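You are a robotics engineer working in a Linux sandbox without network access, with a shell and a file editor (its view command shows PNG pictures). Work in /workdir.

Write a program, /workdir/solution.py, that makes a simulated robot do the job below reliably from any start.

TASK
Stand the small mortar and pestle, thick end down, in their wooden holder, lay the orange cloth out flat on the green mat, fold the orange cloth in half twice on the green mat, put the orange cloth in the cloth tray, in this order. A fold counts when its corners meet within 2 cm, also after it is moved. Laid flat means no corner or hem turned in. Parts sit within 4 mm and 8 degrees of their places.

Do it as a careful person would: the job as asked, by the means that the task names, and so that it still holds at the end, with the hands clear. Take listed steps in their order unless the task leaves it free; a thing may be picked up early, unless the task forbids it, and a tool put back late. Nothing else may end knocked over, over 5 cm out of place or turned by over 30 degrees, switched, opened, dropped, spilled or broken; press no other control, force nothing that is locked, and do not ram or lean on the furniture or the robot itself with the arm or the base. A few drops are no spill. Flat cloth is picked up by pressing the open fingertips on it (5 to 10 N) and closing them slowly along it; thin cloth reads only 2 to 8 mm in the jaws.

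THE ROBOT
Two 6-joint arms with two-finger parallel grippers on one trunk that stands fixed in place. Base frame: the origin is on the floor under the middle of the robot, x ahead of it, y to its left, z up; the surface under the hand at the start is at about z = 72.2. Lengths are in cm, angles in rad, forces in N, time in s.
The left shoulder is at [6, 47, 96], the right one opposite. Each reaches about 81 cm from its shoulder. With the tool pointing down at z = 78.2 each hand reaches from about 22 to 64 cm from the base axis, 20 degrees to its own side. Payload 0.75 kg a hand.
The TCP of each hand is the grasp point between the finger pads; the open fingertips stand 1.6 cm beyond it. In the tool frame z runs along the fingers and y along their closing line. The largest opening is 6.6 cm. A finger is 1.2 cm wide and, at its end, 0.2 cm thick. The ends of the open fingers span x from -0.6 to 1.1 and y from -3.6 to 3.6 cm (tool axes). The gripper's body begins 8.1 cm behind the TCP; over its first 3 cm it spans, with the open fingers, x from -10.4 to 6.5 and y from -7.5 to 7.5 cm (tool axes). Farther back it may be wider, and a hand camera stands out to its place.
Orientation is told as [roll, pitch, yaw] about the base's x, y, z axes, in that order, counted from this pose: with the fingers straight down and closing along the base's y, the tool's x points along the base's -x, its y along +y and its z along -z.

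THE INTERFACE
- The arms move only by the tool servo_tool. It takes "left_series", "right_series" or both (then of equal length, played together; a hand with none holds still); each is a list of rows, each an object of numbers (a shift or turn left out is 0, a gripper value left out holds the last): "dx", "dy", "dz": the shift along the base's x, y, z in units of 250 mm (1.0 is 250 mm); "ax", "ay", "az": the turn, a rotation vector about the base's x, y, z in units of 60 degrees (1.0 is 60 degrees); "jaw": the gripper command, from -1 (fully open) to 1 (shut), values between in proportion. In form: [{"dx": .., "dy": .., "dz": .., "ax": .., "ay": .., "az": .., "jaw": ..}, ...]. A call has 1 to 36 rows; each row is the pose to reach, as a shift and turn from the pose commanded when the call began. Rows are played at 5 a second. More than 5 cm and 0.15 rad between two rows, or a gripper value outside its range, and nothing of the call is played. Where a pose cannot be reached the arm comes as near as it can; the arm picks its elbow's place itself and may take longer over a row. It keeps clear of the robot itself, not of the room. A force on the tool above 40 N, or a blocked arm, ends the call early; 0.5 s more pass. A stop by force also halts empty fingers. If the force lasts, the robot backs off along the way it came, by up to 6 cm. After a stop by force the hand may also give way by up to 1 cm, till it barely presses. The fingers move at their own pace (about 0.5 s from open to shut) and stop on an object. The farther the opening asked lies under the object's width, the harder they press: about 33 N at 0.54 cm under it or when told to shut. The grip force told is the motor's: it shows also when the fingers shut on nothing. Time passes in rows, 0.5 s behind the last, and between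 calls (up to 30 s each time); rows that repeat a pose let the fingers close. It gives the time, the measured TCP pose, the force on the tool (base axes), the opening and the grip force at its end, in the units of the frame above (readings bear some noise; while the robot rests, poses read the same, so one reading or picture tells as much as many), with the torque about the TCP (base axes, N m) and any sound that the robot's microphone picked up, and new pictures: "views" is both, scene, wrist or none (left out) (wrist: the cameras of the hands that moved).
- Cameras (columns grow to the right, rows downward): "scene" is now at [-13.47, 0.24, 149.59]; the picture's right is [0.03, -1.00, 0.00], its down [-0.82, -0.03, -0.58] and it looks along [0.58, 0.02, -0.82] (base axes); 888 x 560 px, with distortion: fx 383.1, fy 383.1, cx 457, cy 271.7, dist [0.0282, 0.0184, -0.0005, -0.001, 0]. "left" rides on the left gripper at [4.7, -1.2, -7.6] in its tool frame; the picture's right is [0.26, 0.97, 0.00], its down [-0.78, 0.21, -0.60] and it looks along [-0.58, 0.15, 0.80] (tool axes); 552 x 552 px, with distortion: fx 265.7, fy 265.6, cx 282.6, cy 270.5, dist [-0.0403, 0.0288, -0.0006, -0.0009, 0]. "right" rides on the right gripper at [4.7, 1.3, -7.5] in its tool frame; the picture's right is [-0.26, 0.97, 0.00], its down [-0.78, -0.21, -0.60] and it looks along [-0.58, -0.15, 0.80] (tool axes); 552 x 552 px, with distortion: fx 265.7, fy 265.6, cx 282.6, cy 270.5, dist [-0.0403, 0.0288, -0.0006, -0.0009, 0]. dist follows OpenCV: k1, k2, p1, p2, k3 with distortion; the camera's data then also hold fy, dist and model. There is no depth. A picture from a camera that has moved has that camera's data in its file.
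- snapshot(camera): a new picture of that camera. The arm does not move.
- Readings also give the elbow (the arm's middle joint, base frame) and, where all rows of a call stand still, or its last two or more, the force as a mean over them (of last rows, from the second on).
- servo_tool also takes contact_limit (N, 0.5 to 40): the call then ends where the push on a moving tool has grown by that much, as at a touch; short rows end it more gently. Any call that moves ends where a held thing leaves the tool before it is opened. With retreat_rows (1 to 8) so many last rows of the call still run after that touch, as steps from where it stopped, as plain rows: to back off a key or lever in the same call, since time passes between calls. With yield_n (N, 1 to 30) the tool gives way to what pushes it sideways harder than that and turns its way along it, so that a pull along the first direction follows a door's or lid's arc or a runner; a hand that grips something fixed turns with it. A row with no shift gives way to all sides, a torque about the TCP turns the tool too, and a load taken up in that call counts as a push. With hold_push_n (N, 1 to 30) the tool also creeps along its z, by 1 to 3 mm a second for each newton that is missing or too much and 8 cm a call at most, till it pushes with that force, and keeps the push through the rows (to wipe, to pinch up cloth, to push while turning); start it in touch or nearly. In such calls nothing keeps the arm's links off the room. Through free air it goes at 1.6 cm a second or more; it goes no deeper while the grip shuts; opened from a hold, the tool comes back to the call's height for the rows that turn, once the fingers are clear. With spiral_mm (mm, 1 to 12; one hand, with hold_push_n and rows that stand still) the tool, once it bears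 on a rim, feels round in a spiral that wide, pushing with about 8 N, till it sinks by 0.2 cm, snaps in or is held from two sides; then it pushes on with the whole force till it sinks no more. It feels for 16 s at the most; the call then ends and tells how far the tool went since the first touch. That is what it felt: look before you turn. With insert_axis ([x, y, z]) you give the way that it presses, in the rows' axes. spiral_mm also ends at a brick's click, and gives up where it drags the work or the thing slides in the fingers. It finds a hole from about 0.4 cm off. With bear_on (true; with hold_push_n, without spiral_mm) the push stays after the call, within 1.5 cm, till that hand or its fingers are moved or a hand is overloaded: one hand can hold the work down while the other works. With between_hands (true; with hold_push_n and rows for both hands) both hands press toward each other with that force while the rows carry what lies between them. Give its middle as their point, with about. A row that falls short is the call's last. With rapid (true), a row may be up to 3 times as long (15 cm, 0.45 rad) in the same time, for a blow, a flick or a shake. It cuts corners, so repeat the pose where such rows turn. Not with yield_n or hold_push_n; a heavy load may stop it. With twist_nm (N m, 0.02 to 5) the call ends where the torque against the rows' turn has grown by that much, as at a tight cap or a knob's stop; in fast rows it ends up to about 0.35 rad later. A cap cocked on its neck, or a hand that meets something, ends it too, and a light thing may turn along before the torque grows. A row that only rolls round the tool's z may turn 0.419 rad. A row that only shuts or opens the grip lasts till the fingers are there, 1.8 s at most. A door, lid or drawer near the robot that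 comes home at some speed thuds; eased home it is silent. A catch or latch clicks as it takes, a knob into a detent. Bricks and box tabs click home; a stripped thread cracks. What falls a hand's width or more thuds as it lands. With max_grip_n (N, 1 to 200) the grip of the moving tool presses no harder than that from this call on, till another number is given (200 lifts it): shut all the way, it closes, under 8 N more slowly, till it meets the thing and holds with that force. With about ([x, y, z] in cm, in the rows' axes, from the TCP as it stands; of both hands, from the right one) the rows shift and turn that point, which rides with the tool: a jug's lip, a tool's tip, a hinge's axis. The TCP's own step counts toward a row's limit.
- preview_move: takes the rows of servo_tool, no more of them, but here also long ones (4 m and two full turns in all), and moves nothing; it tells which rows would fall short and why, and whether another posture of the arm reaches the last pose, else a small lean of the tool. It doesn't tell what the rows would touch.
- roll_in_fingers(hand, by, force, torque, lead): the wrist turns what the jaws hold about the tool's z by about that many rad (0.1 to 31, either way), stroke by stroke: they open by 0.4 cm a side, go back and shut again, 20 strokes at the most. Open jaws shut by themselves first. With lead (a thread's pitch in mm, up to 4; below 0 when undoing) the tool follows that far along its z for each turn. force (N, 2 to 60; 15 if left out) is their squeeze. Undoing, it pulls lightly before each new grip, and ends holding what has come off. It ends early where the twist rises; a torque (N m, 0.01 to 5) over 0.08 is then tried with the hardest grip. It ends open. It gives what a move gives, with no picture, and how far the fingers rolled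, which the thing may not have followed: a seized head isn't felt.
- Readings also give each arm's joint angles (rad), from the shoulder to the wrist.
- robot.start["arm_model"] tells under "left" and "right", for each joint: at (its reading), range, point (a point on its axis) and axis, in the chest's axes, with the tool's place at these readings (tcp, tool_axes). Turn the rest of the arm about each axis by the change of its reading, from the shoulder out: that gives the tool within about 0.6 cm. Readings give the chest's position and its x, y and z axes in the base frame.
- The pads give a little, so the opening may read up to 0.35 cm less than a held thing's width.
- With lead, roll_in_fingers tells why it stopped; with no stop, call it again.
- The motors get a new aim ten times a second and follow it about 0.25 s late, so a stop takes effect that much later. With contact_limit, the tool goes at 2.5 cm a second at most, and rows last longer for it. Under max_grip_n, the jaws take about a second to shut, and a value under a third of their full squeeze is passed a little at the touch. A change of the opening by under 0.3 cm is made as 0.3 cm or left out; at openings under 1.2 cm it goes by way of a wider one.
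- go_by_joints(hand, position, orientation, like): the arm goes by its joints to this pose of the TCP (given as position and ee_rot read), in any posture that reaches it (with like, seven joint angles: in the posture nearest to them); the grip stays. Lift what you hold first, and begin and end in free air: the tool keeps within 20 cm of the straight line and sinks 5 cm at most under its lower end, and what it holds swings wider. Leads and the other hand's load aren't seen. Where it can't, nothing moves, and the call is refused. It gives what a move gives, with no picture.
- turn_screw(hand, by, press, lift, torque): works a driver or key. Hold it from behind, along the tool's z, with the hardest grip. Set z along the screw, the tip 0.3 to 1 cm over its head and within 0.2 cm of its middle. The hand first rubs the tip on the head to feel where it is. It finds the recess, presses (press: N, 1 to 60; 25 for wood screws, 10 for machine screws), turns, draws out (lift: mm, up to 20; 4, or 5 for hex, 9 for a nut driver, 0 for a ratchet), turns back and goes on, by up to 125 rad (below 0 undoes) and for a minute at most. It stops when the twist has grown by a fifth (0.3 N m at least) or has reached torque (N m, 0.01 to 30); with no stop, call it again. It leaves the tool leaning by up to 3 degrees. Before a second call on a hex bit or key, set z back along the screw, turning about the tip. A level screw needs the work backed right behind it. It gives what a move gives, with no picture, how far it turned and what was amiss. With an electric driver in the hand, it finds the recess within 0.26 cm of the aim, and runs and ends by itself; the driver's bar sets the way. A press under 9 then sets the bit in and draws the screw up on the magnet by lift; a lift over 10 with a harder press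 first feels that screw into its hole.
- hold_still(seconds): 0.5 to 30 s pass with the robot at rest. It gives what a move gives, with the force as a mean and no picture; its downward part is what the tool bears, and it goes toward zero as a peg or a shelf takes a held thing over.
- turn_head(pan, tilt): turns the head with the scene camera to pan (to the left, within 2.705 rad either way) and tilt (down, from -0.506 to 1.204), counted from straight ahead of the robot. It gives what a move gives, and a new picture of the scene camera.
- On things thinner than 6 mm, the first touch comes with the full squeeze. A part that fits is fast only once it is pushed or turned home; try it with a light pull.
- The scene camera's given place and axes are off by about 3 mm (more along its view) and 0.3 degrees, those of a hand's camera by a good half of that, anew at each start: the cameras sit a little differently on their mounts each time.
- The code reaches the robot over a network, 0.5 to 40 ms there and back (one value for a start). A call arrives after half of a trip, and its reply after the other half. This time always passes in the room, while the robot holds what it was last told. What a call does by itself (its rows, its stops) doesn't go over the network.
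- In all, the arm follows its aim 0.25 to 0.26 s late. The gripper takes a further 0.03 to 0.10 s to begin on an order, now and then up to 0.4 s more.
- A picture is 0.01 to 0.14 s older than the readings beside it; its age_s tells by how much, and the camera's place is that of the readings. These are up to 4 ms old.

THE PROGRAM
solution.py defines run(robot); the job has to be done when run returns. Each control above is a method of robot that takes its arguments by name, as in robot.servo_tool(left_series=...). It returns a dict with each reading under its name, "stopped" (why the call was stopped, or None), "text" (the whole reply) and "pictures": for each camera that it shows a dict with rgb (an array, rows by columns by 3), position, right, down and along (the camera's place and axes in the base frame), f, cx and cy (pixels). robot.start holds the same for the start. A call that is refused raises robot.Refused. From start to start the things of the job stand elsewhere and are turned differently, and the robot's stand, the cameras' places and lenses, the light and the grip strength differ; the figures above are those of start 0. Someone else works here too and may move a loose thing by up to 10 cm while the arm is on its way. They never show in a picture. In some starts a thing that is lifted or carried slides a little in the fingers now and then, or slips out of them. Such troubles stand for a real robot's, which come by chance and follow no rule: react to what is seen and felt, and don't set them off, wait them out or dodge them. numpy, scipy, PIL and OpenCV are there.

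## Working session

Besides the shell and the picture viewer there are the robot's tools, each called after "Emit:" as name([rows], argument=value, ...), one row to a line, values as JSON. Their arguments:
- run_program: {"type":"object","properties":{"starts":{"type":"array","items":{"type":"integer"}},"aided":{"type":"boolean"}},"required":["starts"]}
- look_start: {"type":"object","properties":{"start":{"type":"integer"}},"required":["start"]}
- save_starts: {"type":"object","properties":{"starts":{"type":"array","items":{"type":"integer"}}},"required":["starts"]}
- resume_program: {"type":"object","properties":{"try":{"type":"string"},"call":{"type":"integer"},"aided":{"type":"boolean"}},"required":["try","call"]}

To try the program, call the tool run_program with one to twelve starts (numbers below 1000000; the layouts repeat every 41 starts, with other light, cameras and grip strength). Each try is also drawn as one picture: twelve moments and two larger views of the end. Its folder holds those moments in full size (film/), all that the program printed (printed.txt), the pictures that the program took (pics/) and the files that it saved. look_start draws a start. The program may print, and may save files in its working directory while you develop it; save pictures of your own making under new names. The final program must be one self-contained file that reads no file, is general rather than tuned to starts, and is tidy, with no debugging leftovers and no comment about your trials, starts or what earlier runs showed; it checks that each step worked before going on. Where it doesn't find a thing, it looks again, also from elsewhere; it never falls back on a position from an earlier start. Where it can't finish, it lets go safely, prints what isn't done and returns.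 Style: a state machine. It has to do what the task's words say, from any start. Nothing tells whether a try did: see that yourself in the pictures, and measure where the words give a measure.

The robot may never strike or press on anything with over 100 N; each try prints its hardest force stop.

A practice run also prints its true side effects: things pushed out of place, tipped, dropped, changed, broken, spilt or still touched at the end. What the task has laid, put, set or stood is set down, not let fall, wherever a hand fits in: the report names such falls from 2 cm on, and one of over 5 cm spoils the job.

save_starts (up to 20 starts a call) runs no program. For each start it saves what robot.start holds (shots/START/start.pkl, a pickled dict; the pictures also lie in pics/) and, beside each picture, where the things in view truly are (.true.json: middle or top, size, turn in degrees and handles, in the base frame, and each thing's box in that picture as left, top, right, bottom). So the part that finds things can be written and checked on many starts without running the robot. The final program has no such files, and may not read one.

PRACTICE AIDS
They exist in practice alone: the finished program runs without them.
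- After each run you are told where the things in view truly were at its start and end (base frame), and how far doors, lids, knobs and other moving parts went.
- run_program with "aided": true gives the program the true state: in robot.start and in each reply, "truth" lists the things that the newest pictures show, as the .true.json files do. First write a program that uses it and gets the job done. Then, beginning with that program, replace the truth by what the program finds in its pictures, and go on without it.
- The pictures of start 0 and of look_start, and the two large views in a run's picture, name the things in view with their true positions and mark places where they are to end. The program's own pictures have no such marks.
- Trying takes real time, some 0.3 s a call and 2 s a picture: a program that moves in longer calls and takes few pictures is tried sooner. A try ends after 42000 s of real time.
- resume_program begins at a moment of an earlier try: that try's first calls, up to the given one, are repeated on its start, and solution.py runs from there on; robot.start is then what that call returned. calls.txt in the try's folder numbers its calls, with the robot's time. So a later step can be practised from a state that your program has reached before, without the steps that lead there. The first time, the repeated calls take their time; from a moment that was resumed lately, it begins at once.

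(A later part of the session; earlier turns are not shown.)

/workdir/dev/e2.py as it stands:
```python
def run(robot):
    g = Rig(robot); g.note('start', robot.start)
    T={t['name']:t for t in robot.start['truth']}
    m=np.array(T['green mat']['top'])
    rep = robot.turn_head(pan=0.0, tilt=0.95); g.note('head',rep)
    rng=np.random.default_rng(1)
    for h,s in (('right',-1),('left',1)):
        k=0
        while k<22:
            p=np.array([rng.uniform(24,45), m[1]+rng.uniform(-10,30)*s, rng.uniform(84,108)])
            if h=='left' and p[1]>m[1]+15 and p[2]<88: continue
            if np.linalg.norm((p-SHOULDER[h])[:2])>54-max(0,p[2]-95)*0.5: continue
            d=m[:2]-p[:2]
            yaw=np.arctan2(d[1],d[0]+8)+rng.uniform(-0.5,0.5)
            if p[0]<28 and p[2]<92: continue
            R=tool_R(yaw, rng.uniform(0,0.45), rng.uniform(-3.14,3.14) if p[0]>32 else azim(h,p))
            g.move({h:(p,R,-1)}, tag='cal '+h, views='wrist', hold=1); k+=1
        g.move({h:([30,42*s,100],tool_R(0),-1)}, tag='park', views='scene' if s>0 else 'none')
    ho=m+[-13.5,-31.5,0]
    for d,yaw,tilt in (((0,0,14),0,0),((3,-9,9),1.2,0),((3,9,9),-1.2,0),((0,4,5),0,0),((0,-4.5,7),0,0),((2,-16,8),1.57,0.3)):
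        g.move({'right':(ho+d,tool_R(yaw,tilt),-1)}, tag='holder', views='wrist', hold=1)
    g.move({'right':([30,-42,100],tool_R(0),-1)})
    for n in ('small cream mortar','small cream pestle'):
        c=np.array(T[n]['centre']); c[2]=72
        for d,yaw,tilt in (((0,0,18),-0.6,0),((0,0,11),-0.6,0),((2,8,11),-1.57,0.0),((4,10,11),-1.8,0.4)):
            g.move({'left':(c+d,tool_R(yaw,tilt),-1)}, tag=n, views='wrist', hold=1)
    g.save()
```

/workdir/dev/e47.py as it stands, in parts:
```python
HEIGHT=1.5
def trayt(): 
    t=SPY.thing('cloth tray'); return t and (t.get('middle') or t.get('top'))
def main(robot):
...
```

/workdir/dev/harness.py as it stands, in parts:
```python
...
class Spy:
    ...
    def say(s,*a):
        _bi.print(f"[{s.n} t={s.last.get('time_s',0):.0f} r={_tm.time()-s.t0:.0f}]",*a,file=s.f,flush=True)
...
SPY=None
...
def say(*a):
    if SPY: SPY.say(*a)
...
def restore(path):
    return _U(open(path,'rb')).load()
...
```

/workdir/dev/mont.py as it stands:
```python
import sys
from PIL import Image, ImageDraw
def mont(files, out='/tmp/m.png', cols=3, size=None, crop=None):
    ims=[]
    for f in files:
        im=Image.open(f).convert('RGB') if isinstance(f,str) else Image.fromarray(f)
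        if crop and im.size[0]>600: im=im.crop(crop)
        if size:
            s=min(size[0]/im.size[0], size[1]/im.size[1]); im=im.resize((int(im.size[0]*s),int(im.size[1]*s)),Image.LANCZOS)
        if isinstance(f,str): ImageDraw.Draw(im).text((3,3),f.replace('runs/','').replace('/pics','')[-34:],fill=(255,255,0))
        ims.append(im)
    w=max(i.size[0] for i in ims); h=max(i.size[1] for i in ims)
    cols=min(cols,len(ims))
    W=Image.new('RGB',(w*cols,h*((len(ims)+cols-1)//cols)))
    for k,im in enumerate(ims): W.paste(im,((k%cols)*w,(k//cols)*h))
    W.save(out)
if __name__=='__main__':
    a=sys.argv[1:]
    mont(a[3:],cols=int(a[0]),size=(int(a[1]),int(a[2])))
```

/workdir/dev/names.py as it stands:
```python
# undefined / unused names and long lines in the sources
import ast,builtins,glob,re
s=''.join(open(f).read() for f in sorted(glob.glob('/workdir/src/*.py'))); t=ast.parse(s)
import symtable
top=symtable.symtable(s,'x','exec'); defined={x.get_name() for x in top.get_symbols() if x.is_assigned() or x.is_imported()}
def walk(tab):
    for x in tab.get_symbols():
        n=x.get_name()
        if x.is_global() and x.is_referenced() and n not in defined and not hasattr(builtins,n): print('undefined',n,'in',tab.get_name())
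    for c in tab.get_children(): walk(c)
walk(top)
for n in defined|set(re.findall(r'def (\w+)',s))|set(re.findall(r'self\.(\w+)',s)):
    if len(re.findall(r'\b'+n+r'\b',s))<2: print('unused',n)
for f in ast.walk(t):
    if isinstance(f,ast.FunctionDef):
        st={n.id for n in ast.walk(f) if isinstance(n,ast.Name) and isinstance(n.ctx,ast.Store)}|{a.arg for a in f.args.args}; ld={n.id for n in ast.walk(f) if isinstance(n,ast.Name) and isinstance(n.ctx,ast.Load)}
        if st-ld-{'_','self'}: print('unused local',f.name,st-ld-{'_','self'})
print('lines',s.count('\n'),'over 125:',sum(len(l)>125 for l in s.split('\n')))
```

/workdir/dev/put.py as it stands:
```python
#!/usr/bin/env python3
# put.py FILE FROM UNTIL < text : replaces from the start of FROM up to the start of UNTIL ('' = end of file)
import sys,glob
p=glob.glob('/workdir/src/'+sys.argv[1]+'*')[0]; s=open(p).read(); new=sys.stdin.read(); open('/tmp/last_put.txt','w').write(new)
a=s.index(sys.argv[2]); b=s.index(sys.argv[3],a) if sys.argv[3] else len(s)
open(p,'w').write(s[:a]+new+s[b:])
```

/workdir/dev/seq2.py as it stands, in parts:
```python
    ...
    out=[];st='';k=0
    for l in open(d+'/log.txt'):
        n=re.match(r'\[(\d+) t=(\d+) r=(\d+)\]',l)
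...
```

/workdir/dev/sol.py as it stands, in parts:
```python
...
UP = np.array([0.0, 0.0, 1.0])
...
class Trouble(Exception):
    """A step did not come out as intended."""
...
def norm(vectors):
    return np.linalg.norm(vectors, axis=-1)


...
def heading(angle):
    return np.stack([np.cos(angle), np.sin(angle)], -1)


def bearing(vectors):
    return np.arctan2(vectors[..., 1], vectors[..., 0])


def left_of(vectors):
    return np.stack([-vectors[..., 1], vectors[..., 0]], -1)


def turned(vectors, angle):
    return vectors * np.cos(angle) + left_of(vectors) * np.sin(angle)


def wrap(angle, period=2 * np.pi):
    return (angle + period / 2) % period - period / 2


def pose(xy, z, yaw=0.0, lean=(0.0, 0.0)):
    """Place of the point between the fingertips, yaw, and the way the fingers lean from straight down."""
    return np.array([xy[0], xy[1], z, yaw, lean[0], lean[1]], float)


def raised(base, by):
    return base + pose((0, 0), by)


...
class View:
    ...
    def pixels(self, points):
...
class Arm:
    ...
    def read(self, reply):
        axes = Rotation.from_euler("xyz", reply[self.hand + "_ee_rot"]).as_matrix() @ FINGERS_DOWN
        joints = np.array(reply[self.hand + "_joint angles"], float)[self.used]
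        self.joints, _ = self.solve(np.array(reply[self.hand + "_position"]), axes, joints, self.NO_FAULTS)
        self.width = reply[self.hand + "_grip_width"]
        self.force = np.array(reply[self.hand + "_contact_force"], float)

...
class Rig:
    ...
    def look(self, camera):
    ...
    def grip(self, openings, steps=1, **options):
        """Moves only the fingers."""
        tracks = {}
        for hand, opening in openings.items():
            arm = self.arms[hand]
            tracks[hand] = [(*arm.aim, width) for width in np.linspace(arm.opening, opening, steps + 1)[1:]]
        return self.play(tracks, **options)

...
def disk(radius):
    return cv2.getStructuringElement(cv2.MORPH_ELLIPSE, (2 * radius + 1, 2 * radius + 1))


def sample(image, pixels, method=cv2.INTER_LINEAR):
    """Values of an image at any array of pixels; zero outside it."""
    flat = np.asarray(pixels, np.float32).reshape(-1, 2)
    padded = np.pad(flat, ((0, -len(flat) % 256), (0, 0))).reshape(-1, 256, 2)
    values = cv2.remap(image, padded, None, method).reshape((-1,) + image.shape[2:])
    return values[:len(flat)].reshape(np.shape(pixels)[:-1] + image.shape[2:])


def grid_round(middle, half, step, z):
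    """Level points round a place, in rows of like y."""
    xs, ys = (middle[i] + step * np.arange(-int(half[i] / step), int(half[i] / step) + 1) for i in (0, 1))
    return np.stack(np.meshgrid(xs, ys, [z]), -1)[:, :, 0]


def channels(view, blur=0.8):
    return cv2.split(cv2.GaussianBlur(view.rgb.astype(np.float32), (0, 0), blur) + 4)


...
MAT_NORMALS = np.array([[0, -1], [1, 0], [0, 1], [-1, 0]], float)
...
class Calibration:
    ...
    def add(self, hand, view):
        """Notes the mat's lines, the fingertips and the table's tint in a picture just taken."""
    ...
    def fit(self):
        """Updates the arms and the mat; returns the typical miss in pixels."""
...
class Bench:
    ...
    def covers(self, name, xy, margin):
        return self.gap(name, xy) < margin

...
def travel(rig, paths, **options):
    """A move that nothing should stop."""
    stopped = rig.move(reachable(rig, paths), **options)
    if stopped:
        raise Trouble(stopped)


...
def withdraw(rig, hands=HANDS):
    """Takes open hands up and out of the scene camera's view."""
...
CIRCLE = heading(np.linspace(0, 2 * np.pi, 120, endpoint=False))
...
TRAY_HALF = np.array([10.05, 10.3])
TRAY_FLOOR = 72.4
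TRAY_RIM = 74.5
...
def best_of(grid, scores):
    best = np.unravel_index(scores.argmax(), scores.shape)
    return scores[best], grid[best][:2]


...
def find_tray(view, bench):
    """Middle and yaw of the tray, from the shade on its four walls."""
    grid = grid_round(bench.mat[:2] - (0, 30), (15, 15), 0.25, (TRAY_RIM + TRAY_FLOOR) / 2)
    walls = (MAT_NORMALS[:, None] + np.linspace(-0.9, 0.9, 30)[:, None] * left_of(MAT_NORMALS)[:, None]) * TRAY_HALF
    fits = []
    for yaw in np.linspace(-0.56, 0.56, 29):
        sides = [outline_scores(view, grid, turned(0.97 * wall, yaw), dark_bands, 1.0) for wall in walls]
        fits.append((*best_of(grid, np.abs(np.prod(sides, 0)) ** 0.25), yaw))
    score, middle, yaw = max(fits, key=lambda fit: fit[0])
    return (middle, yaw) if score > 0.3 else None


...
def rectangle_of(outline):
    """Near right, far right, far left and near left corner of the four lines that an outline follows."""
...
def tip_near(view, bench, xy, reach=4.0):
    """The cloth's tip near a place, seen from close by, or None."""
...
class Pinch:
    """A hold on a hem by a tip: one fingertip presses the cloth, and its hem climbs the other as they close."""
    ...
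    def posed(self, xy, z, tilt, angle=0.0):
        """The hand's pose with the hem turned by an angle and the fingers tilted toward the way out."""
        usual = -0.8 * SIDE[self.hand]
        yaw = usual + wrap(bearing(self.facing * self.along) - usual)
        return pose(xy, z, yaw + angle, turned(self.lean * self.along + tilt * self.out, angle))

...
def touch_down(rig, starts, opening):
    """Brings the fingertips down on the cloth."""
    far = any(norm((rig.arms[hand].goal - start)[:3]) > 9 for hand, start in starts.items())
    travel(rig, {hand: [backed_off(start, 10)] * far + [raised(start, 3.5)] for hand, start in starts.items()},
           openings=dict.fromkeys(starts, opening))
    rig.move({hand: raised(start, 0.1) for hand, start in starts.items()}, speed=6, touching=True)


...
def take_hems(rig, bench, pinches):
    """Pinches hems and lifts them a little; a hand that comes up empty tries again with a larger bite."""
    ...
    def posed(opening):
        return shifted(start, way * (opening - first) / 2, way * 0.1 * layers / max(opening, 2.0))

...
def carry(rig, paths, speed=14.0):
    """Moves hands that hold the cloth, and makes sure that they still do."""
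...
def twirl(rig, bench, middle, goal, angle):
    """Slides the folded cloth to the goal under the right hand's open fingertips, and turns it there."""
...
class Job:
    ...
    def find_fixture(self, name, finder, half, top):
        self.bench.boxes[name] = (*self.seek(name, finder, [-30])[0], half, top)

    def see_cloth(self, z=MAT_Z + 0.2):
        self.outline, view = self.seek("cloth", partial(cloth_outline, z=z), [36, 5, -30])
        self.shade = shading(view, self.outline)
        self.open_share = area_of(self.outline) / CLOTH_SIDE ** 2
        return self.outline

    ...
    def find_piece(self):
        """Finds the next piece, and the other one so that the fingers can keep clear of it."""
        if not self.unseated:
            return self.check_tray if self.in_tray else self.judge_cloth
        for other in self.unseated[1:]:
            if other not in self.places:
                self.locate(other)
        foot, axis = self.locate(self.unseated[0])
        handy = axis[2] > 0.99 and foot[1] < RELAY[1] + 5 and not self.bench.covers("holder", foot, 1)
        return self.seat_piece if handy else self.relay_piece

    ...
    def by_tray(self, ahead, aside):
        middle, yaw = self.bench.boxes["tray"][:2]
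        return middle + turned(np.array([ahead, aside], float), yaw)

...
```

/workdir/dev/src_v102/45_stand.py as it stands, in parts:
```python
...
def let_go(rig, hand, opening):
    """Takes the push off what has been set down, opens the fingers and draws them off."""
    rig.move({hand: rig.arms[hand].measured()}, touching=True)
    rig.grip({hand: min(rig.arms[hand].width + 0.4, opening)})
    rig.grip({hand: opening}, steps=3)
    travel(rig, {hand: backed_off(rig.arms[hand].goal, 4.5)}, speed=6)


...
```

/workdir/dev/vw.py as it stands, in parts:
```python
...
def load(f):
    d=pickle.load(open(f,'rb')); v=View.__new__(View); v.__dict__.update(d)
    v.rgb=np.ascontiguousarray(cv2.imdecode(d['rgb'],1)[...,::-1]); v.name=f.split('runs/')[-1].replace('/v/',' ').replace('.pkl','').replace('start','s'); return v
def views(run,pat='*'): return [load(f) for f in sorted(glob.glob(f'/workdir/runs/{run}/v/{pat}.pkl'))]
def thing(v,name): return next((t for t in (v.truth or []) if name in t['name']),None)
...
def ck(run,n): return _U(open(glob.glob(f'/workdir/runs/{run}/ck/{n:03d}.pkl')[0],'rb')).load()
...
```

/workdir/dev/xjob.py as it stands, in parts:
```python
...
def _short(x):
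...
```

```bash
cd /workdir
python3 dev/put.py 40 'def outline_scores' 'def best_of' <<'E'
def widened_plan(view, brightness, grid, by):
    """A picture's brightness on a level grid and so far round it."""
    margin = int(by / (grid[0, 1, 0] - grid[0, 0, 0])) + 2
    wider = np.pad(grid, ((margin, margin), (margin, margin), (0, 0)), "reflect", reflect_type="odd")
    return cv2.GaussianBlur(sample(np.log(brightness), view.pixels(wider)), (0, 0), 0.8)


def outline_scores(plan, grid, outline, weights):
    """How well an outline fits a widened plan, with its middle at each point of the grid."""
    step, margin = grid[0, 1, 0] - grid[0, 0, 0], (len(plan) - len(grid)) // 2
    kernel = np.zeros((2 * margin + 1,) * 2 + plan.shape[2:], np.float32)
    columns, rows = np.round(outline / step).astype(int).T + margin
    np.add.at(kernel, (rows, columns), weights / len(outline))
    return cv2.matchTemplate(plan, kernel, cv2.TM_CCORR)


def circle_scores(view, grid, circle, slope=(0.0, 0.0)):
    radius, height = circle
    sight = grid.mean((0, 1)) + height * UP - view.place
    outline = radius * (CIRCLE - np.outer(CIRCLE @ slope, sight[:2] / sight[2] + np.divide(slope, 2)))
    plan = widened_plan(view, sum(channels(view, 0.6)), grid + height * UP, np.abs(outline).max())
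    rise = np.stack(np.gradient(plan)[::-1], -1)
    return outline_scores(rise / np.hypot(norm(rise), 0.025)[..., None], grid, outline, CIRCLE)


E
python3 dev/put.py 40 'def find_tray' 'def clear_of_fingers' <<'E'
def find_tray(view, bench):
    """Middle and yaw of the tray, from the shade on its four walls; in red light the cloth is as pale as the tray."""
    grid = grid_round(bench.mat[:2] - (0, 36), (15, 21), 0.25, (TRAY_RIM + TRAY_FLOOR) / 2)
    walls = (MAT_NORMALS[:, None] + np.linspace(-0.9, 0.9, 30)[:, None] * left_of(MAT_NORMALS)[:, None]) * TRAY_HALF
    plan = widened_plan(view, channels(view, 0.6)[0], grid, norm(TRAY_HALF))
    bands = np.tanh(cv2.morphologyEx(plan, cv2.MORPH_BLACKHAT, disk(6)) / 0.15)
    fits = []
    for yaw in np.linspace(-0.56, 0.56, 29):
        sides = [outline_scores(bands, grid, turned(0.97 * wall, yaw), 1.0) for wall in walls]
        fits.append((*best_of(grid, np.abs(np.prod(sides, 0)) ** 0.25), yaw))
    score, middle, yaw = max(fits, key=lambda fit: fit[0])
    return (middle, yaw) if score > 0.3 else None


E
grep -n "slopes\|dark_bands" src/*.py; python3 dev/names.py; sed -i 's/^HEIGHT=1.5/HEIGHT=3.6/' dev/e47.py; dev/b dev/e47.py; cd dev; cat > q2.py <<'E'
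from vw import *
import re,inspect,sol
src=inspect.getsource(sol.find_tray).replace('return (middle, yaw) if score > 0.3 else None','return middle,yaw,score,bands'); exec(src)
out=[]; ims=[]
for d in sorted(glob.glob('/workdir/runs/10[123]*')+glob.glob('/workdir/runs/098*')):
    L=open(d+'/log.txt').read()
    for m in re.finditer(r'\[(\d+) .*checkpoint (check_tray|put_in_tray|survey)',L):
        n=int(m[1]); j,_=ck(os.path.basename(d),n)
        f=[f for k in range(n,n+4) for f in glob.glob(f'{d}/v/{k:03d}_scene.pkl')]
        if not f: continue
        v=load(f[0]); t=thing(v,'cloth tray'); r=find_tray(v,j.bench)
        tr=np.array(t.get('top',t.get('middle')))[:2]-np.array(thing(v,'green mat')['top'])[:2]
        e=turned(r[0]-j.bench.mat[:2],-j.bench.mat[2])-tr; out.append((m[2]=='check_tray',*e,r[1],r[2]))
        if norm(e)>0.8: print(os.path.basename(d),n,m[2],e.round(1),round(r[1],2),round(r[2],2)); ims+= [cv2.cvtColor((r[3].T[::-1,::-1]*255).astype(np.uint8),8),v.rgb[150:400,450:750]]
out=np.array(out)
for k in (0,1): o=out[out[:,0]==k,1:]; print(len(o),np.percentile(o,[0,10,50,90,100],axis=0).T)
if ims: mont(ims[:12],cols=4,size=(400,330))
E
python3 q2.py
```

```text
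src/60_handle.py:50:        """The pose in which the outer fingertip is in a place and its finger slopes, with the inner one above."""
lines 2339 over 125: 0
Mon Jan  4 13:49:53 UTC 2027
098_start217 27 survey [-0.8 -0. ] -0.08 0.4
098_start217 51 survey [-0.8 -0. ] -0.08 0.41
098_start217 181 survey [-0.8 -0. ] -0.08 0.41
098_start217 307 survey [-0.8 -0. ] -0.08 0.41
098_start217 429 survey [-0.8 -0. ] -0.08 0.41
098_start217 518 survey [-0.8 -0. ] -0.08 0.4
098_start217 644 survey [-0.8 -0. ] -0.08 0.41
098_start217 766 survey [-0.8 -0. ] -0.08 0.41
098_start217 892 survey [-0.8 -0. ] -0.08 0.41
098_start217 1014 survey [-0.8 -0. ] -0.08 0.41
098_start217 1136 survey [-0.8 -0. ] -0.08 0.4
098_start217 1229 survey [-0.8 -0. ] -0.08 0.4
098_start217 1444 survey [-0.8 -0. ] -0.08 0.4
098_start217 1566 survey [-0.8 -0. ] -0.08 0.41
098_start217 1806 survey [-0.8 -0. ] -0.08 0.41
098_start217 1936 survey [-0.8 -0. ] -0.08 0.41
098_start217 2058 survey [-0.8 -0. ] -0.08 0.41
098_start217 2277 survey [-0.8 -0. ] -0.08 0.4
098_start217 2395 survey [-0.8 -0. ] -0.08 0.4
098_start217 2517 survey [-0.8 -0. ] -0.08 0.41
098_start217 2647 survey [-0.8 -0. ] -0.08 0.41
098_start217 2765 survey [-0.8 -0. ] -0.08 0.41
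098_start217 2891 survey [-0.8 -0. ] -0.08 0.41
098_start217 2956 survey [-0.8 -0. ] -0.08 0.4
098_start217 3078 survey [-0.8 -0. ] -0.08 0.4
098_start217 3212 survey [-0.8 -0. ] -0.08 0.41
098_start217 3334 survey [-0.8 -0. ] -0.08 0.4
098_start217 3423 survey [-0.8 -0. ] -0.08 0.4
098_start217 3549 survey [-0.8 -0. ] -0.08 0.41
098_start217 3671 survey [-0.8 -0. ] -0.08 0.41
098_start218 410 check_tray [0.1 2. ] 0.0 0.5
098_start219 536 check_tray [-0.1  1. ] 0.0 0.51
098_start224 394 check_tray [-0.3  2. ] 0.0 0.61
098_start227 388 check_tray [-0.1  2. ] 0.0 0.59
101_start229 365 check_tray [-0.6  0.7] 0.0 0.53
101_start229 670 check_tray [-0.6  2. ] 0.0 0.51
101_start230 639 check_tray [-0.2  0.9] 0.0 0.71
101_start230 1813 check_tray [-0.1 -1.5] 0.04 0.7
101_start231 1552 check_tray [-0.5  0.7] 0.0 0.7
101_start232 657 check_tray [-0.3  2. ] 0.0 0.59
101_start233 1595 check_tray [-0.1  1.1] 0.0 0.73
101_start234 368 check_tray [-0.2  1.7] 0.0 0.51
101_start246 27 survey [-0.5  2.2] -0.04 0.35
101_start246 58 survey [-0.5  2.2] -0.04 0.35
101_start246 780 put_in_tray [-0.5  1. ] -0.16 0.35
101_start247 925 check_tray [-0.4  1.8] -0.04 0.55
101_start248 27 survey [-0.8  0.2] -0.08 0.47
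101_start248 80 survey [-0.8  0.2] -0.08 0.47
101_start248 104 survey [-0.8  0.2] -0.08 0.46
101_start248 160 survey [-0.8  0.2] -0.08 0.46
101_start248 1741 put_in_tray [-0.8  0.2] -0.08 0.46
101_start248 1759 check_tray [-0.3  1. ] 0.0 0.56
101_start249 27 survey [-0.4 -1.3] 0.04 0.39
101_start251 742 check_tray [-0.3 -0.8] 0.0 0.61
102_start140 1043 check_tray [-0.6  2.2] 0.0 0.65
102_start141 1131 check_tray [-0.  2.] 0.0 0.57
102_start64 587 check_tray [-0.4  0.8] 0.0 0.57
102_start65 555 check_tray [-0.1  2. ] 0.0 0.58
102_start67 1452 check_tray [-0.3  0.8] -0.08 0.69
102_start69 27 survey [-0.8 -0.5] -0.04 0.49
102_start69 345 put_in_tray [-0.8 -0.5] -0.04 0.49
102_start69 363 check_tray [-0.6 -0.8] 0.0 0.62
103_start105 1501 put_in_tray [-0.7  0.8] -0.16 0.41
103_start107 402 check_tray [0.4 0.9] 0.0 0.57
103_start108 477 put_in_tray [-0.2  0.8] 0.0 0.54
103_start108 495 check_tray [-0.2  0.8] 0.0 0.7
103_start109 528 check_tray [-0.  2.] 0.0 0.71
103_start143 27 survey [0.3 0.8] 0.0 0.54
103_start143 52 survey [0.3 0.8] 0.0 0.56
103_start143 389 put_in_tray [0.3 0.8] 0.0 0.54
103_start143 407 check_tray [0.3 1. ] 0.0 0.62
177 [[-0.85 -0.85 -0.32 -0.01  0.36]
 [-1.27 -0.49 -0.01  0.49  2.25]
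 [-0.16 -0.08 -0.04  0.04  0.08]
 [ 0.33  0.39  0.42  0.51  0.66]]
45 [[-0.63 -0.5  -0.22  0.1   0.35]
 [-1.53 -0.53  0.75  1.99  2.24]
 [-0.08 -0.02  0.    0.    0.08]
 [ 0.5   0.54  0.61  0.71  0.79]]
```

Emit:
resume_program(try="103_start103", call=387, aided=true)

```text
start 103: the program ran to its end; ended at 620 s after 5 calls; force stops 0; side effects: none; picture: runs/107_start103/film.png
truly, at the start (base frame, cm): small cream mortar middle [32.0, 36.7, 73.7], turned -96.0 degrees; small cream pestle middle [23.7, 37.1, 75.5], turned -73.0 degrees; orange cloth middle [48.7, 45.0, 74.2], its own corners [[55.9, 42.3, 72.3], [49.0, 36.3, 72.1], [49.4, 40.2, 80.1], [50.8, 58.2, 72.1]], 23% lying open; green mat top [41.5, 8.0, 72.2], turned -90.0 degrees; cloth tray top [45.0, -24.5, 72.4], turned -90.0 degrees; wooden mortar holder middle [28.0, -23.5, 73.7], turned -90.0 degrees; cloth tray middle [45.0, -24.5, 73.2], turned -90.0 degrees
truly, at the end (base frame, cm): small cream mortar middle [27.9, -19.5, 74.5], turned -98.0 degrees; small cream pestle middle [27.8, -28.5, 76.3], turned -72.0 degrees; orange cloth middle [46.5, -24.5, 72.7], its own corners [[39.3, -17.0, 73.3], [38.8, -16.9, 72.6], [38.7, -16.9, 72.5], [39.2, -17.1, 73.5]], 27% lying open; green mat top [41.5, 8.0, 72.2], turned -90.0 degrees; cloth tray top [45.0, -24.5, 72.4], turned -90.0 degrees; wooden mortar holder middle [27.9, -23.7, 73.7], turned -91.0 degrees; cloth tray middle [45.0, -24.5, 73.2], turned -90.0 degrees
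```

```bash
cd /workdir/dev; sed -i "s/if norm(e)>0.8: print(os.path.basename(d),n,m\[2\],e.round(1),round(r\[1\],2),round(r\[2\],2)); ims/if norm(e)>1.25: ims/; s/ims\[:12\]/ims[4:28]/; s/cols=4,size=(400,330)/cols=6,size=(320,270)/" q2.py; python3 q2.py >/dev/null
```

```text
(no output)
```

View /tmp/m.png

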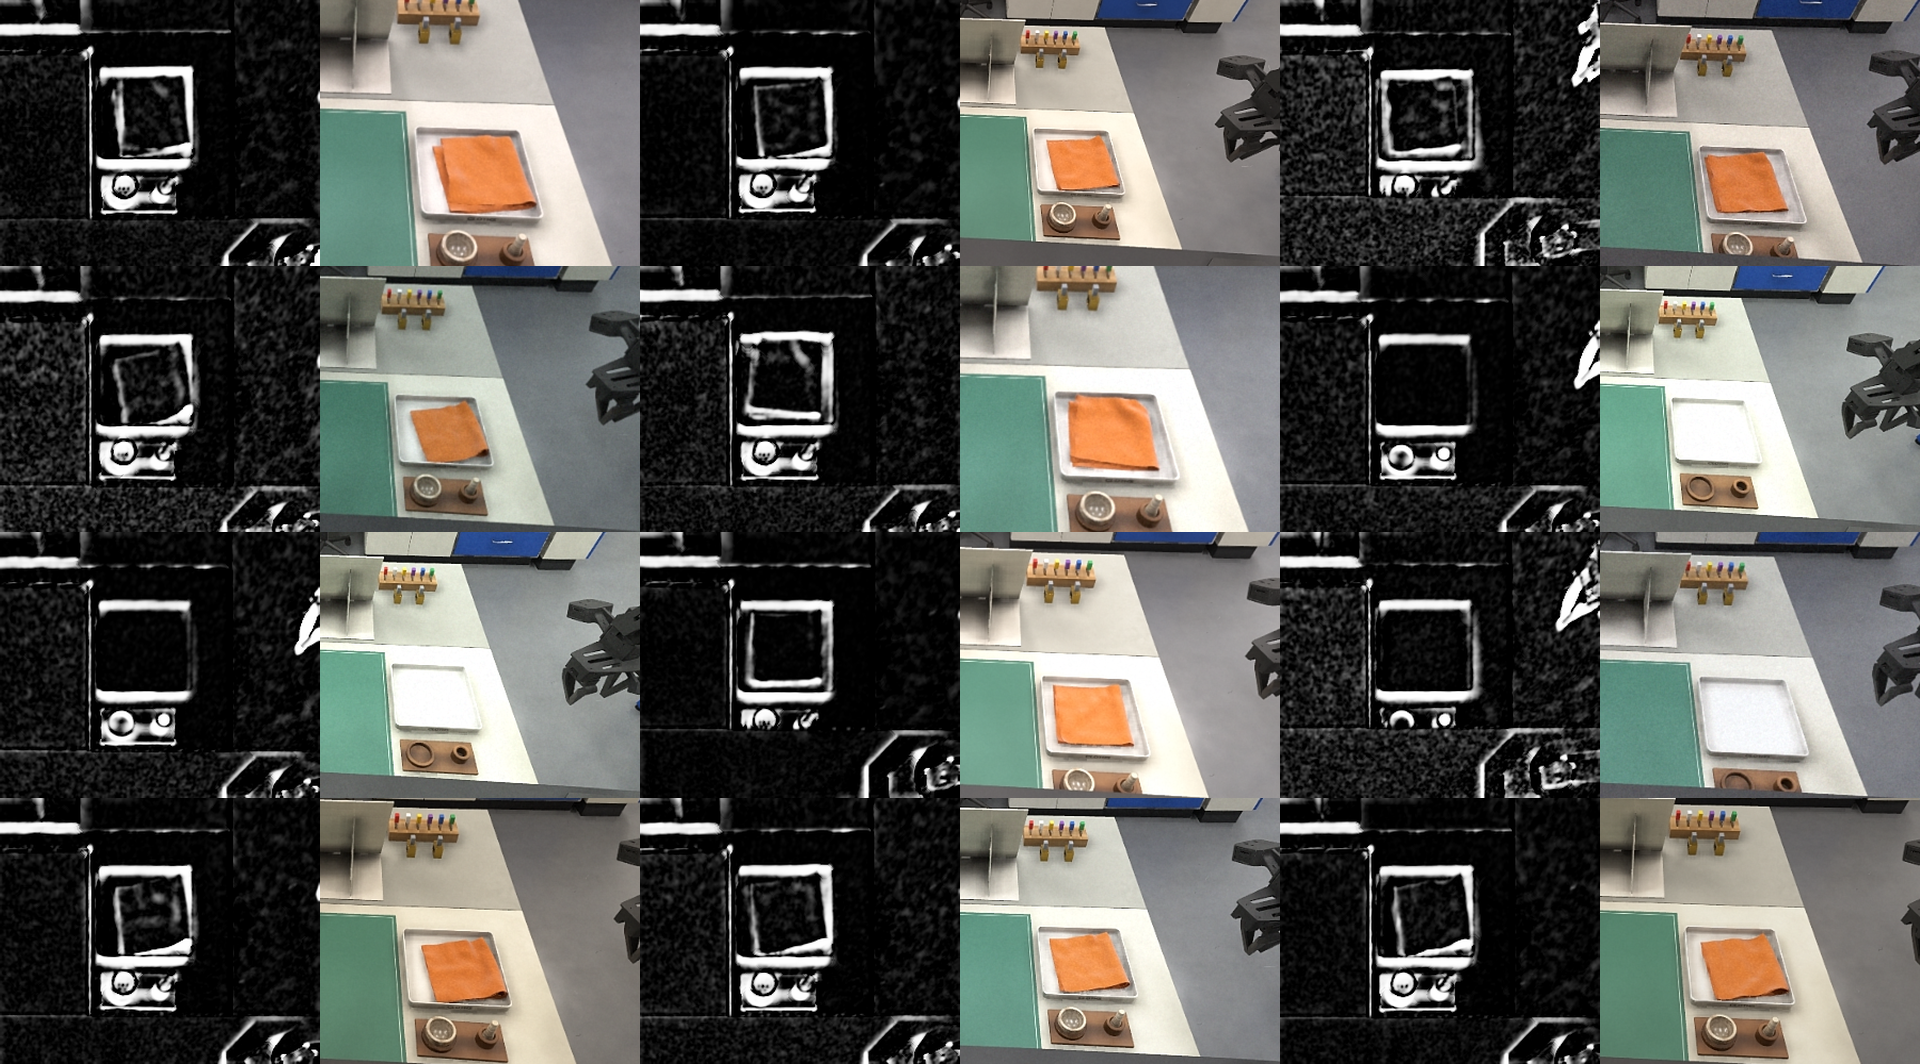

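```bash
cd /workdir
python3 dev/put.py 40 'def find_tray' 'def clear_of_fingers' <<'E'
def find_tray(view, bench):
    """Middle and yaw of the tray, from the shade along its near and far wall; the cloth is pale in red light."""
    grid = grid_round(bench.mat[:2] - (0, 36), (15, 21), 0.25, (TRAY_RIM + TRAY_FLOOR) / 2)
    plan = widened_plan(view, channels(view, 0.6)[0], grid, 1.1 * norm(TRAY_HALF))
    bands = np.tanh(cv2.morphologyEx(plan, cv2.MORPH_BLACKHAT, disk(6)) / 0.3)
    along = np.linspace(-1.15, 1.15, 90)
    walls = [np.insert(along[:, None], 0, ahead, 1) * TRAY_HALF for ahead in (-0.97, 0.97)]
    fits = []
    for yaw in np.linspace(-0.56, 0.56, 57):
        sides = [outline_scores(bands, grid, turned(wall, yaw), np.sign(1 - np.abs(along))) for wall in walls]
        fits.append((*best_of(grid, np.sqrt(np.abs(np.prod(sides, 0)))), yaw))
    score, middle, yaw = max(fits, key=lambda fit: fit[0])
    return (middle, yaw) if score > 0.3 else None


E
dev/b dev/e47.py; cd dev; sed -i "s/if norm(e)>1.25: ims/if norm(e)>0.9: print(os.path.basename(d),n,m[2],e.round(1),round(r[1],2),round(r[2],2)); ims/; s/ims\[4:28\]/ims[:24]/" q2.py; python3 q2.py | tail -22
```

```text
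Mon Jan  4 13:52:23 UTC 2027
177 [[-0.68 -0.6  -0.32 -0.02  0.45]
 [-0.27 -0.26 -0.01  0.22  0.29]
 [-0.06  0.    0.    0.    0.  ]
 [ 0.59  0.65  0.68  0.71  0.73]]
45 [[-0.68 -0.56 -0.22  0.04  0.36]
 [-0.49 -0.26 -0.01  0.19  0.84]
 [-0.06  0.    0.    0.    0.06]
 [ 0.54  0.65  0.71  0.76  0.78]]
```

```bash
cd /workdir
python3 dev/sub.py 40 '    return (middle, yaw) if score > 0.3 else None' '    return (middle, yaw, TRAY_HALF, TRAY_RIM) if score > 0.38 else None' \
'    return socket - PESTLE.seat_offset * unit(ring - socket), bearing(ring - socket)' '    return socket - PESTLE.seat_offset * unit(ring - socket), bearing(ring - socket), HOLDER_HALF, HOLDER_TOP' \
'"""Middle and yaw of the holder, from' '"""The holder'"'"'s box, from' '"""Middle and yaw of the tray, from' '"""The tray'"'"'s box, from'
python3 dev/sub.py 80 '    def find_fixture(self, name, finder, half, top):\n        self.bench.boxes[name] = (*self.seek(name, finder, [-30])[0], half, top)' '    def find_fixture(self, name, finder):\n        self.bench.boxes[name] = self.seek(name, finder, [-30])[0]\n        self.first_boxes.setdefault(name, self.bench.boxes[name])' \
'self.find_fixture("holder", find_holder, HOLDER_HALF, HOLDER_TOP)' 'self.find_fixture("holder", find_holder)' \
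'        if not self.in_tray:\n            self.find_fixture("tray", find_tray, TRAY_HALF, TRAY_RIM)\n' '        self.find_fixture("tray", find_tray)\n' \
'        self.places, self.taken_from = {}, None' '        self.first_boxes, self.places, self.taken_from = {}, {}, None'
python3 dev/put.py 80 '    def put_in_tray' '    def check_corners' <<'E'
    def tray_displaced(self):
        self.find_fixture("tray", find_tray)
        now, first = self.bench.boxes["tray"], self.first_boxes["tray"]
        return norm(now[0] - first[0]) + 10 * abs(now[1] - first[1]) > 3.5

    def return_tray(self):
        """Draws the tray back by its right wall, after the cloth has pushed it aside."""
        rig = self.rig
        start, end = (pose(middle - TRAY_HALF[1] * left_of(heading(yaw)), TRAY_RIM - 0.8, yaw)
                      for middle, yaw, _, _ in (self.bench.boxes["tray"], self.first_boxes["tray"]))
        touch_down(rig, {"right": start}, 2.6)
        rig.grip({"right": 0.0}, steps=6)
        travel(rig, {"right": end}, speed=6)
        let_go(rig, "right", 2.6)
        return self.check_tray if self.in_tray else self.put_in_tray

    def put_in_tray(self):
        """Turns the corner that all layers share toward the tray, and draws the packet over the rim by it."""
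        if self.tray_displaced():
            return self.return_tray
        rig, bench = self.rig, self.bench
        corners = rectangle_of(self.see_cloth())
        entry, way = self.by_tray(-3.5, TRAY_HALF[1]), heading(bench.boxes["tray"][1] - 1.15)
        swing = wrap(bearing(way) - bearing(corners[0] - corners[2]))
        twirl(rig, bench, corners.mean(0), entry - 15.5 * way, swing + 0.1)
        withdraw(rig)
        tip = tip_near(rig.look("scene"), bench, entry - 4.5 * way)
        if tip is None:
            raise Trouble("the folded cloth did not turn")
        pinch = Pinch("right", tip, left_of(way), way, 3, 0.0)
        pinch.bite = 3.0
        take_hems(rig, bench, [pinch])
        stations = [(entry - 3.5 * way, 2.7, 0.0), (entry + 5 * way, 3.2, 0.0), (self.by_tray(0.5, -2), 1.7, 0.1),
                    (self.by_tray(3.7, -5.0), 1.0, 0.35), (self.by_tray(7.0, -5.6), -0.9, 0.45)]
        path = [pinch.posed(xy, TRAY_RIM + height, 0.0, angle) for xy, height, angle in stations]
        carry(rig, {"right": path[:2]}, speed=8)
        tray = find_tray(rig.look("scene"), bench)
        if tray and (tray[0] - self.by_tray(0, 0)) @ way > 4.5:
            bench.boxes["tray"] = tray
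            raise Trouble("the cloth pushes the tray along")
        carry(rig, {"right": path[2:]}, speed=8)
        rig.grip({"right": 2.0}, steps=2)
        travel(rig, {"right": raised(rig.arms["right"].goal, 5)}, speed=8)
        return self.check_tray

    def check_tray(self):
        """Makes sure that the cloth shows only through the tray's opening, and slides it off the rim if not."""
        displaced, outline = self.tray_displaced(), self.see_cloth(TRAY_RIM)
        self.in_tray = self.bench.covers("tray", outline, 0.4).all()
        if self.in_tray:
            return self.return_tray if displaced else self.check_corners
        if self.nudges > 2 or not self.bench.covers("tray", outline.mean(0), -5):
            raise Trouble("the cloth did not come into the tray")
        self.nudges += 1
        twirl(self.rig, self.bench, self.see_cloth(TRAY_FLOOR + 1).mean(0), self.by_tray(0, 0), 0.0)
        return self.check_tray

E
python3 dev/names.py; sed -n '/^def let_go/,/^def drag/p;/^def unload/,$p' src/45_stand.py
cat > dev/e48.py <<'E'
def trayt(): 
    t=SPY.thing('cloth tray'); return t and (t.get('middle') or t.get('top'))
def main(robot):
    job,name=restore('/workdir/runs/103_start103/ck/390.pkl'); job.first_boxes={'tray':job.bench.boxes['tray']}
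    state=job.check_tray
    while state.__name__!='lay_from_tip': state=job.step(state)
    job.step(state); state=job.put_in_tray
    for k in range(2):
        say('DISP',job.tray_displaced(),_short(job.bench.boxes['tray'][:2]),trayt())
        if k==0:
            _g=job.rig.grip
            def g(*a,**k): r=_g(*a,**k); job.rig.look('scene'); job.rig.look('right'); say('TRAY',SPY.thing('cloth tray')); return r
            job.rig.grip=g; job.return_tray()
E
dev/b dev/e48.py; cd dev; cat > q3.py <<'E'
from vw import *
import inspect,sol
exec(inspect.getsource(sol.find_tray).replace('return (middle, yaw, TRAY_HALF, TRAY_RIM) if score > 0.38 else None','return middle,round(yaw,2),round(float(score),2)'))
j,_=ck('103_start103',372)
for v in views('104_start103','*scene*')+views('105_start103','*scene*'): print(v.name,v.hands['right'][0][:2],find_tray(v,j.bench))
E
python3 q3.py
```

```text
lines 2362 over 125: 0
def let_go(rig, hand, opening):
    """Takes the push off what has been set down, opens the fingers and draws them off."""
    rig.move({hand: rig.arms[hand].measured()}, touching=True)
    rig.grip({hand: min(rig.arms[hand].width + 0.4, opening)})
    rig.grip({hand: opening}, steps=3)
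    travel(rig, {hand: backed_off(rig.arms[hand].goal, 4.5)}, speed=6)


def drag_mortar(rig, bench, hand, foot):
def unload(rig, hand):
    """Lowers whatever a hand holds till it rests, and lets it go."""
    arm = rig.arms[hand]
    height = arm.goal[2] - MAT_Z - 1.5
    if height > 1:
        set_down(rig, hand, arm.within_reach(raised(arm.goal, -height)), np.clip(height - 2.1, 0.0, 14.0))
    let_go(rig, hand, min(arm.width + 2.5, FULL_OPENING))


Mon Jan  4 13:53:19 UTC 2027
104_s103 002_scene [ 28.03 -43.82] (array([ 44.33, -24.39]), np.float64(0.0), 0.68)
104_s103 003_scene [ 28.03 -43.82] (array([ 44.33, -24.39]), np.float64(0.0), 0.69)
104_s103 009_scene [ 27.82 -43.91] (array([ 44.33, -24.14]), np.float64(0.0), 0.69)
104_s103 018_scene [40.49 -9.89] (array([ 44.08, -24.14]), np.float64(0.0), 0.68)
104_s103 021_scene [ 40.22 -11.53] (array([ 44.08, -23.89]), np.float64(0.0), 0.63)
104_s103 024_scene [ 40.95 -13.54] (array([ 44.08, -24.14]), np.float64(-0.04), 0.61)
104_s103 027_scene [ 42.01 -15.83] (array([ 44.08, -24.14]), np.float64(0.0), 0.65)
104_s103 030_scene [ 42.68 -18.43] (array([ 44.08, -25.14]), np.float64(0.04), 0.53)
104_s103 033_scene [ 43.51 -21.23] (array([ 41.33, -16.39]), np.float64(-0.12), 0.45)
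104_s103 036_scene [ 44.23 -23.77] (array([ 41.83, -21.64]), np.float64(-0.3), 0.47)
104_s103 039_scene [ 44.88 -26.48] (array([ 43.83, -24.14]), np.float64(-0.04), 0.6)
104_s103 042_scene [ 46.44 -28.08] (array([ 43.83, -24.64]), np.float64(-0.06), 0.67)
104_s103 045_scene [ 47.91 -29.68] (array([ 44.08, -24.14]), np.float64(0.0), 0.71)
104_s103 048_scene [ 49.59 -30.01] (array([ 44.08, -24.14]), np.float64(0.0), 0.7)
104_s103 051_scene [ 51.22 -30.36] (array([ 44.33, -24.14]), np.float64(0.0), 0.69)
104_s103 056_scene [ 28.25 -43.91] (array([ 44.33, -24.14]), np.float64(0.0), 0.73)
105_s103 005_scene [40.57 -9.58] (array([ 44.33, -24.14]), np.float64(0.0), 0.66)
105_s103 008_scene [ 40.34 -11.53] (array([ 44.33, -23.89]), np.float64(0.0), 0.6)
105_s103 011_scene [ 41.18 -13.56] (array([ 44.08, -23.64]), np.float64(0.0), 0.63)
105_s103 014_scene [ 42.08 -15.55] (array([ 44.33, -24.64]), np.float64(0.0), 0.65)
105_s103 017_scene [ 42.68 -18.36] (array([ 44.33, -26.14]), np.float64(0.04), 0.57)
105_s103 020_scene [ 43.49 -21.18] (array([ 41.58, -16.64]), np.float64(-0.28), 0.46)
105_s103 023_scene [ 44.28 -23.81] (array([ 42.83, -18.89]), np.float64(-0.28), 0.51)
105_s103 026_scene [ 45.01 -26.5 ] (array([ 44.08, -24.64]), np.float64(-0.04), 0.61)
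105_s103 029_scene [ 47.99 -29.62] (array([ 44.33, -24.39]), np.float64(0.0), 0.71)
105_s103 032_scene [ 51.4  -30.44] (array([ 44.58, -24.89]), np.float64(0.0), 0.64)
105_s103 037_scene [ 28.35 -43.88] (array([ 44.58, -24.89]), np.float64(0.0), 0.66)
```

Emit:
resume_program(try="103_start103", call=390, aided=true)

```text
start 103: the program ran to its end; ended at 672 s after 36 calls; force stops 0; side effects: none; picture: runs/108_start103/film.png
truly, at the start (base frame, cm): small cream mortar middle [32.0, 36.7, 73.7], turned -96.0 degrees; small cream pestle middle [23.7, 37.1, 75.5], turned -73.0 degrees; orange cloth middle [48.7, 45.0, 74.2], its own corners [[55.9, 42.3, 72.3], [49.0, 36.3, 72.1], [49.4, 40.2, 80.1], [50.8, 58.2, 72.1]], 23% lying open; green mat top [41.5, 8.0, 72.2], turned -90.0 degrees; cloth tray top [45.0, -24.5, 72.4], turned -90.0 degrees; wooden mortar holder middle [28.0, -23.5, 73.7], turned -90.0 degrees; cloth tray middle [45.0, -24.5, 73.2], turned -90.0 degrees
truly, at the end (base frame, cm): small cream mortar middle [27.9, -19.5, 74.5], turned -98.0 degrees; small cream pestle middle [27.8, -28.5, 76.3], turned -72.0 degrees; orange cloth middle [35.2, 2.2, 73.3], its own corners [[35.8, 14.8, 73.1], [35.7, 3.7, 72.3], [34.2, 3.3, 72.4], [35.9, 14.9, 73.4]], 25% lying open; green mat top [41.5, 8.0, 72.2], turned -90.0 degrees; cloth tray top [45.7, -25.0, 72.4], turned -93.0 degrees; wooden mortar holder middle [27.9, -23.7, 73.7], turned -91.0 degrees; cloth tray middle [45.7, -25.0, 73.2], turned -93.0 degrees
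```

```bash
cd /workdir; grep -h "TRAY\|DISP\|TROUBLE\|STOP\|checkpoint" runs/108*/log.txt | cut -c1-260; tail -12 runs/108*/trace.txt | cut -c1-150; cd dev; python3 vw.py 4 400 '108_start103:02[2-9]*' '108_start103:03*'; cd ..; awk '/^\[(170[0-9]|171[0-9]|100[0-9]) /' runs/103_start105/log.txt | cut -c1-250; grep "^170[6-9]\|^171[0-2]" runs/103_start105/trace.txt
```

```text
[0 t=617 r=0] checkpoint check_tray
[3 t=620 r=5] TROUBLE Trouble the cloth did not come into the tray @ check_tray
[4 t=620 r=6] checkpoint recover
[6 t=623 r=8] checkpoint judge_cloth
[7 t=623 r=9] checkpoint draw_out
[13 t=638 r=68] checkpoint lay_from_tip
[20 t=654 r=123] DISP True [[50.58, -41.64], 0.06] [51.5, -42.6, 72.4]
[25 t=661 r=129] TRAY {'name': 'cloth tray', 'top': [51.5, -41.9, 72.4], 'size': [20.2, 19.7], 'yaw': -86.0}
[30 t=667 r=139] TRAY {'name': 'cloth tray', 'top': [45.7, -25.0, 72.4], 'size': [20.2, 19.7], 'yaw': -93.0}
[33 t=668 r=141] TRAY {'name': 'cloth tray', 'top': [45.7, -25.0, 72.4], 'size': [20.2, 19.7], 'yaw': -93.0}
[36 t=672 r=145] DISP False [[44.83, -24.89], -0.04] [45.7, -25.0, 72.4]
25 snapshot None right
26 servo_tool 665.0 | r [44.32, -35.17, 75.03] F[9.1, 2.1, -6.5] w0.23 
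27 servo_tool 665.8 | r [44.31, -35.16, 75.06] F[9.3, 1.4, -6.0] w0.23 
28 servo_tool 667.0 | r [44.25, -35.05, 75.17] F[8.0, 1.2, -5.3] w0.67 
29 snapshot None scene
30 snapshot None right
31 servo_tool 668.3 | r [44.25, -35.04, 75.17] F[5.3, 2.1, -5.5] w2.56 
32 snapshot None scene
33 snapshot None right
34 servo_tool 670.1 | r [43.99, -35.11, 79.45] F[-0.7, -0.5, -6.2] w2.56 
35 servo_tool 672.5 | r [28.95, -43.29, 99.83] F[6.5, 0.8, 1.0] w2.56 
36 snapshot None scene
[1001 t=2005 r=5119] checkpoint judge_cloth
[1003 t=2008 r=5122] LOOK 622 [[34.73, 18.87, 30.9, 31.38], [-1.55, -6.73, -0.33, -3.97]] ([[30.1, 6.6, 72.6], [48.2, -8.7, 73.4], [40.4, 5.8, 73.1], [48.8, 30.8, 72.1]], 0.58, 75.9)
[1003 t=2008 r=5122] checkpoint spread
[1003 t=2008 r=5124] TROUBLE Trouble the hands cannot slide the cloth from where it lies @ spread slide
[1004 t=2008 r=5126] checkpoint recover
[1006 t=2013 r=5129] checkpoint judge_cloth
[1007 t=2013 r=5130] LOOK 621 [[34.73, 18.76, 31.06, 31.43], [-1.52, -6.73, -0.29, -4.08]] ([[30.1, 6.6, 72.6], [48.2, -8.7, 73.4], [40.4, 5.8, 73.1], [48.8, 30.8, 72.1]], 0.58, 75.9)
[1007 t=2013 r=5130] checkpoint draw_out
[1009 t=2016 r=5133]   tip_near   [50.48, 30.81] -> [48.56, 31.19] 
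[1700 t=3517 r=9327]   tip_near   [31.05, 7.72] -> [30.62, 7.8] 
[1701 t=3518 r=9334]   carry  -> None [('r', 0.2, None)]
[1702 t=3518 r=9335]   tip_near   [30.62, 7.8] -> [30.47, 7.83] 
[1703 t=3519 r=9338]   carry  -> None [('r', 0.2, None)]
[1704 t=3519 r=9339]   tip_near   [30.47, 7.83] -> [30.6, 7.66] 
[1705 t=3520 r=9342]   carry  -> None [('r', 0.2, None)]
[1706 t=3520 r=9343]   tip_near   [30.6, 7.66] -> [30.53, 7.21] 
[1707 t=3521 r=9347]   carry  -> None [('r', 0.2, None)]
[1708 t=3521 r=9348]   tip_near   [30.53, 7.21] -> [30.51, 6.63] 
[1710 t=3525 r=9362] STOPPED stopped in row 5 (left hand): the force on the tool passed its limit at 40 N (the readings are from after the stop); the commanded pose is now the measured one
[1710 t=3525 r=9362] TROUBLE Trouble stopped in row 5 (left hand): the force on the tool passed its limit at 40 N (the readings are from after the stop); the commanded pose is now the measured one @ fold_again take_both_layers travel
[1711 t=3525 r=9363] checkpoint recover
[1713 t=3530 r=9380] checkpoint lay_from_tip
[1714 t=3534 r=9394]   carry  -> None [('r', 0.2, None)]
[1715 t=3536 r=9401]   carry  -> None [('r', 0.2, None)]
[1716 t=3541 r=9420]   carry  -> None [('r', 0.2, (0, [7.0, -1.8, -0.9]))]
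[1718 t=3543 r=9428] checkpoint judge_cloth
1706 snapshot None left
1707 servo_tool 3521.1 | r [35.49, -4.78, 80.44] F[-0.7, -0.7, -6.5] w0.2 
1708 snapshot None left
1709 servo_tool 3523.5 | l [31.35, 4.13, 75.43] F[-5.6, 9.9, 12.6] w6.59 
1710 servo_tool 3524.9 | l [31.72, 3.48, 75.44] F[1.4, -3.2, -0.1] w6.59 
1711 snapshot None scene
1712 servo_tool 3526.4 | l [31.72, 3.49, 75.44] F[2.3, -3.3, -1.2] w6.6 
```

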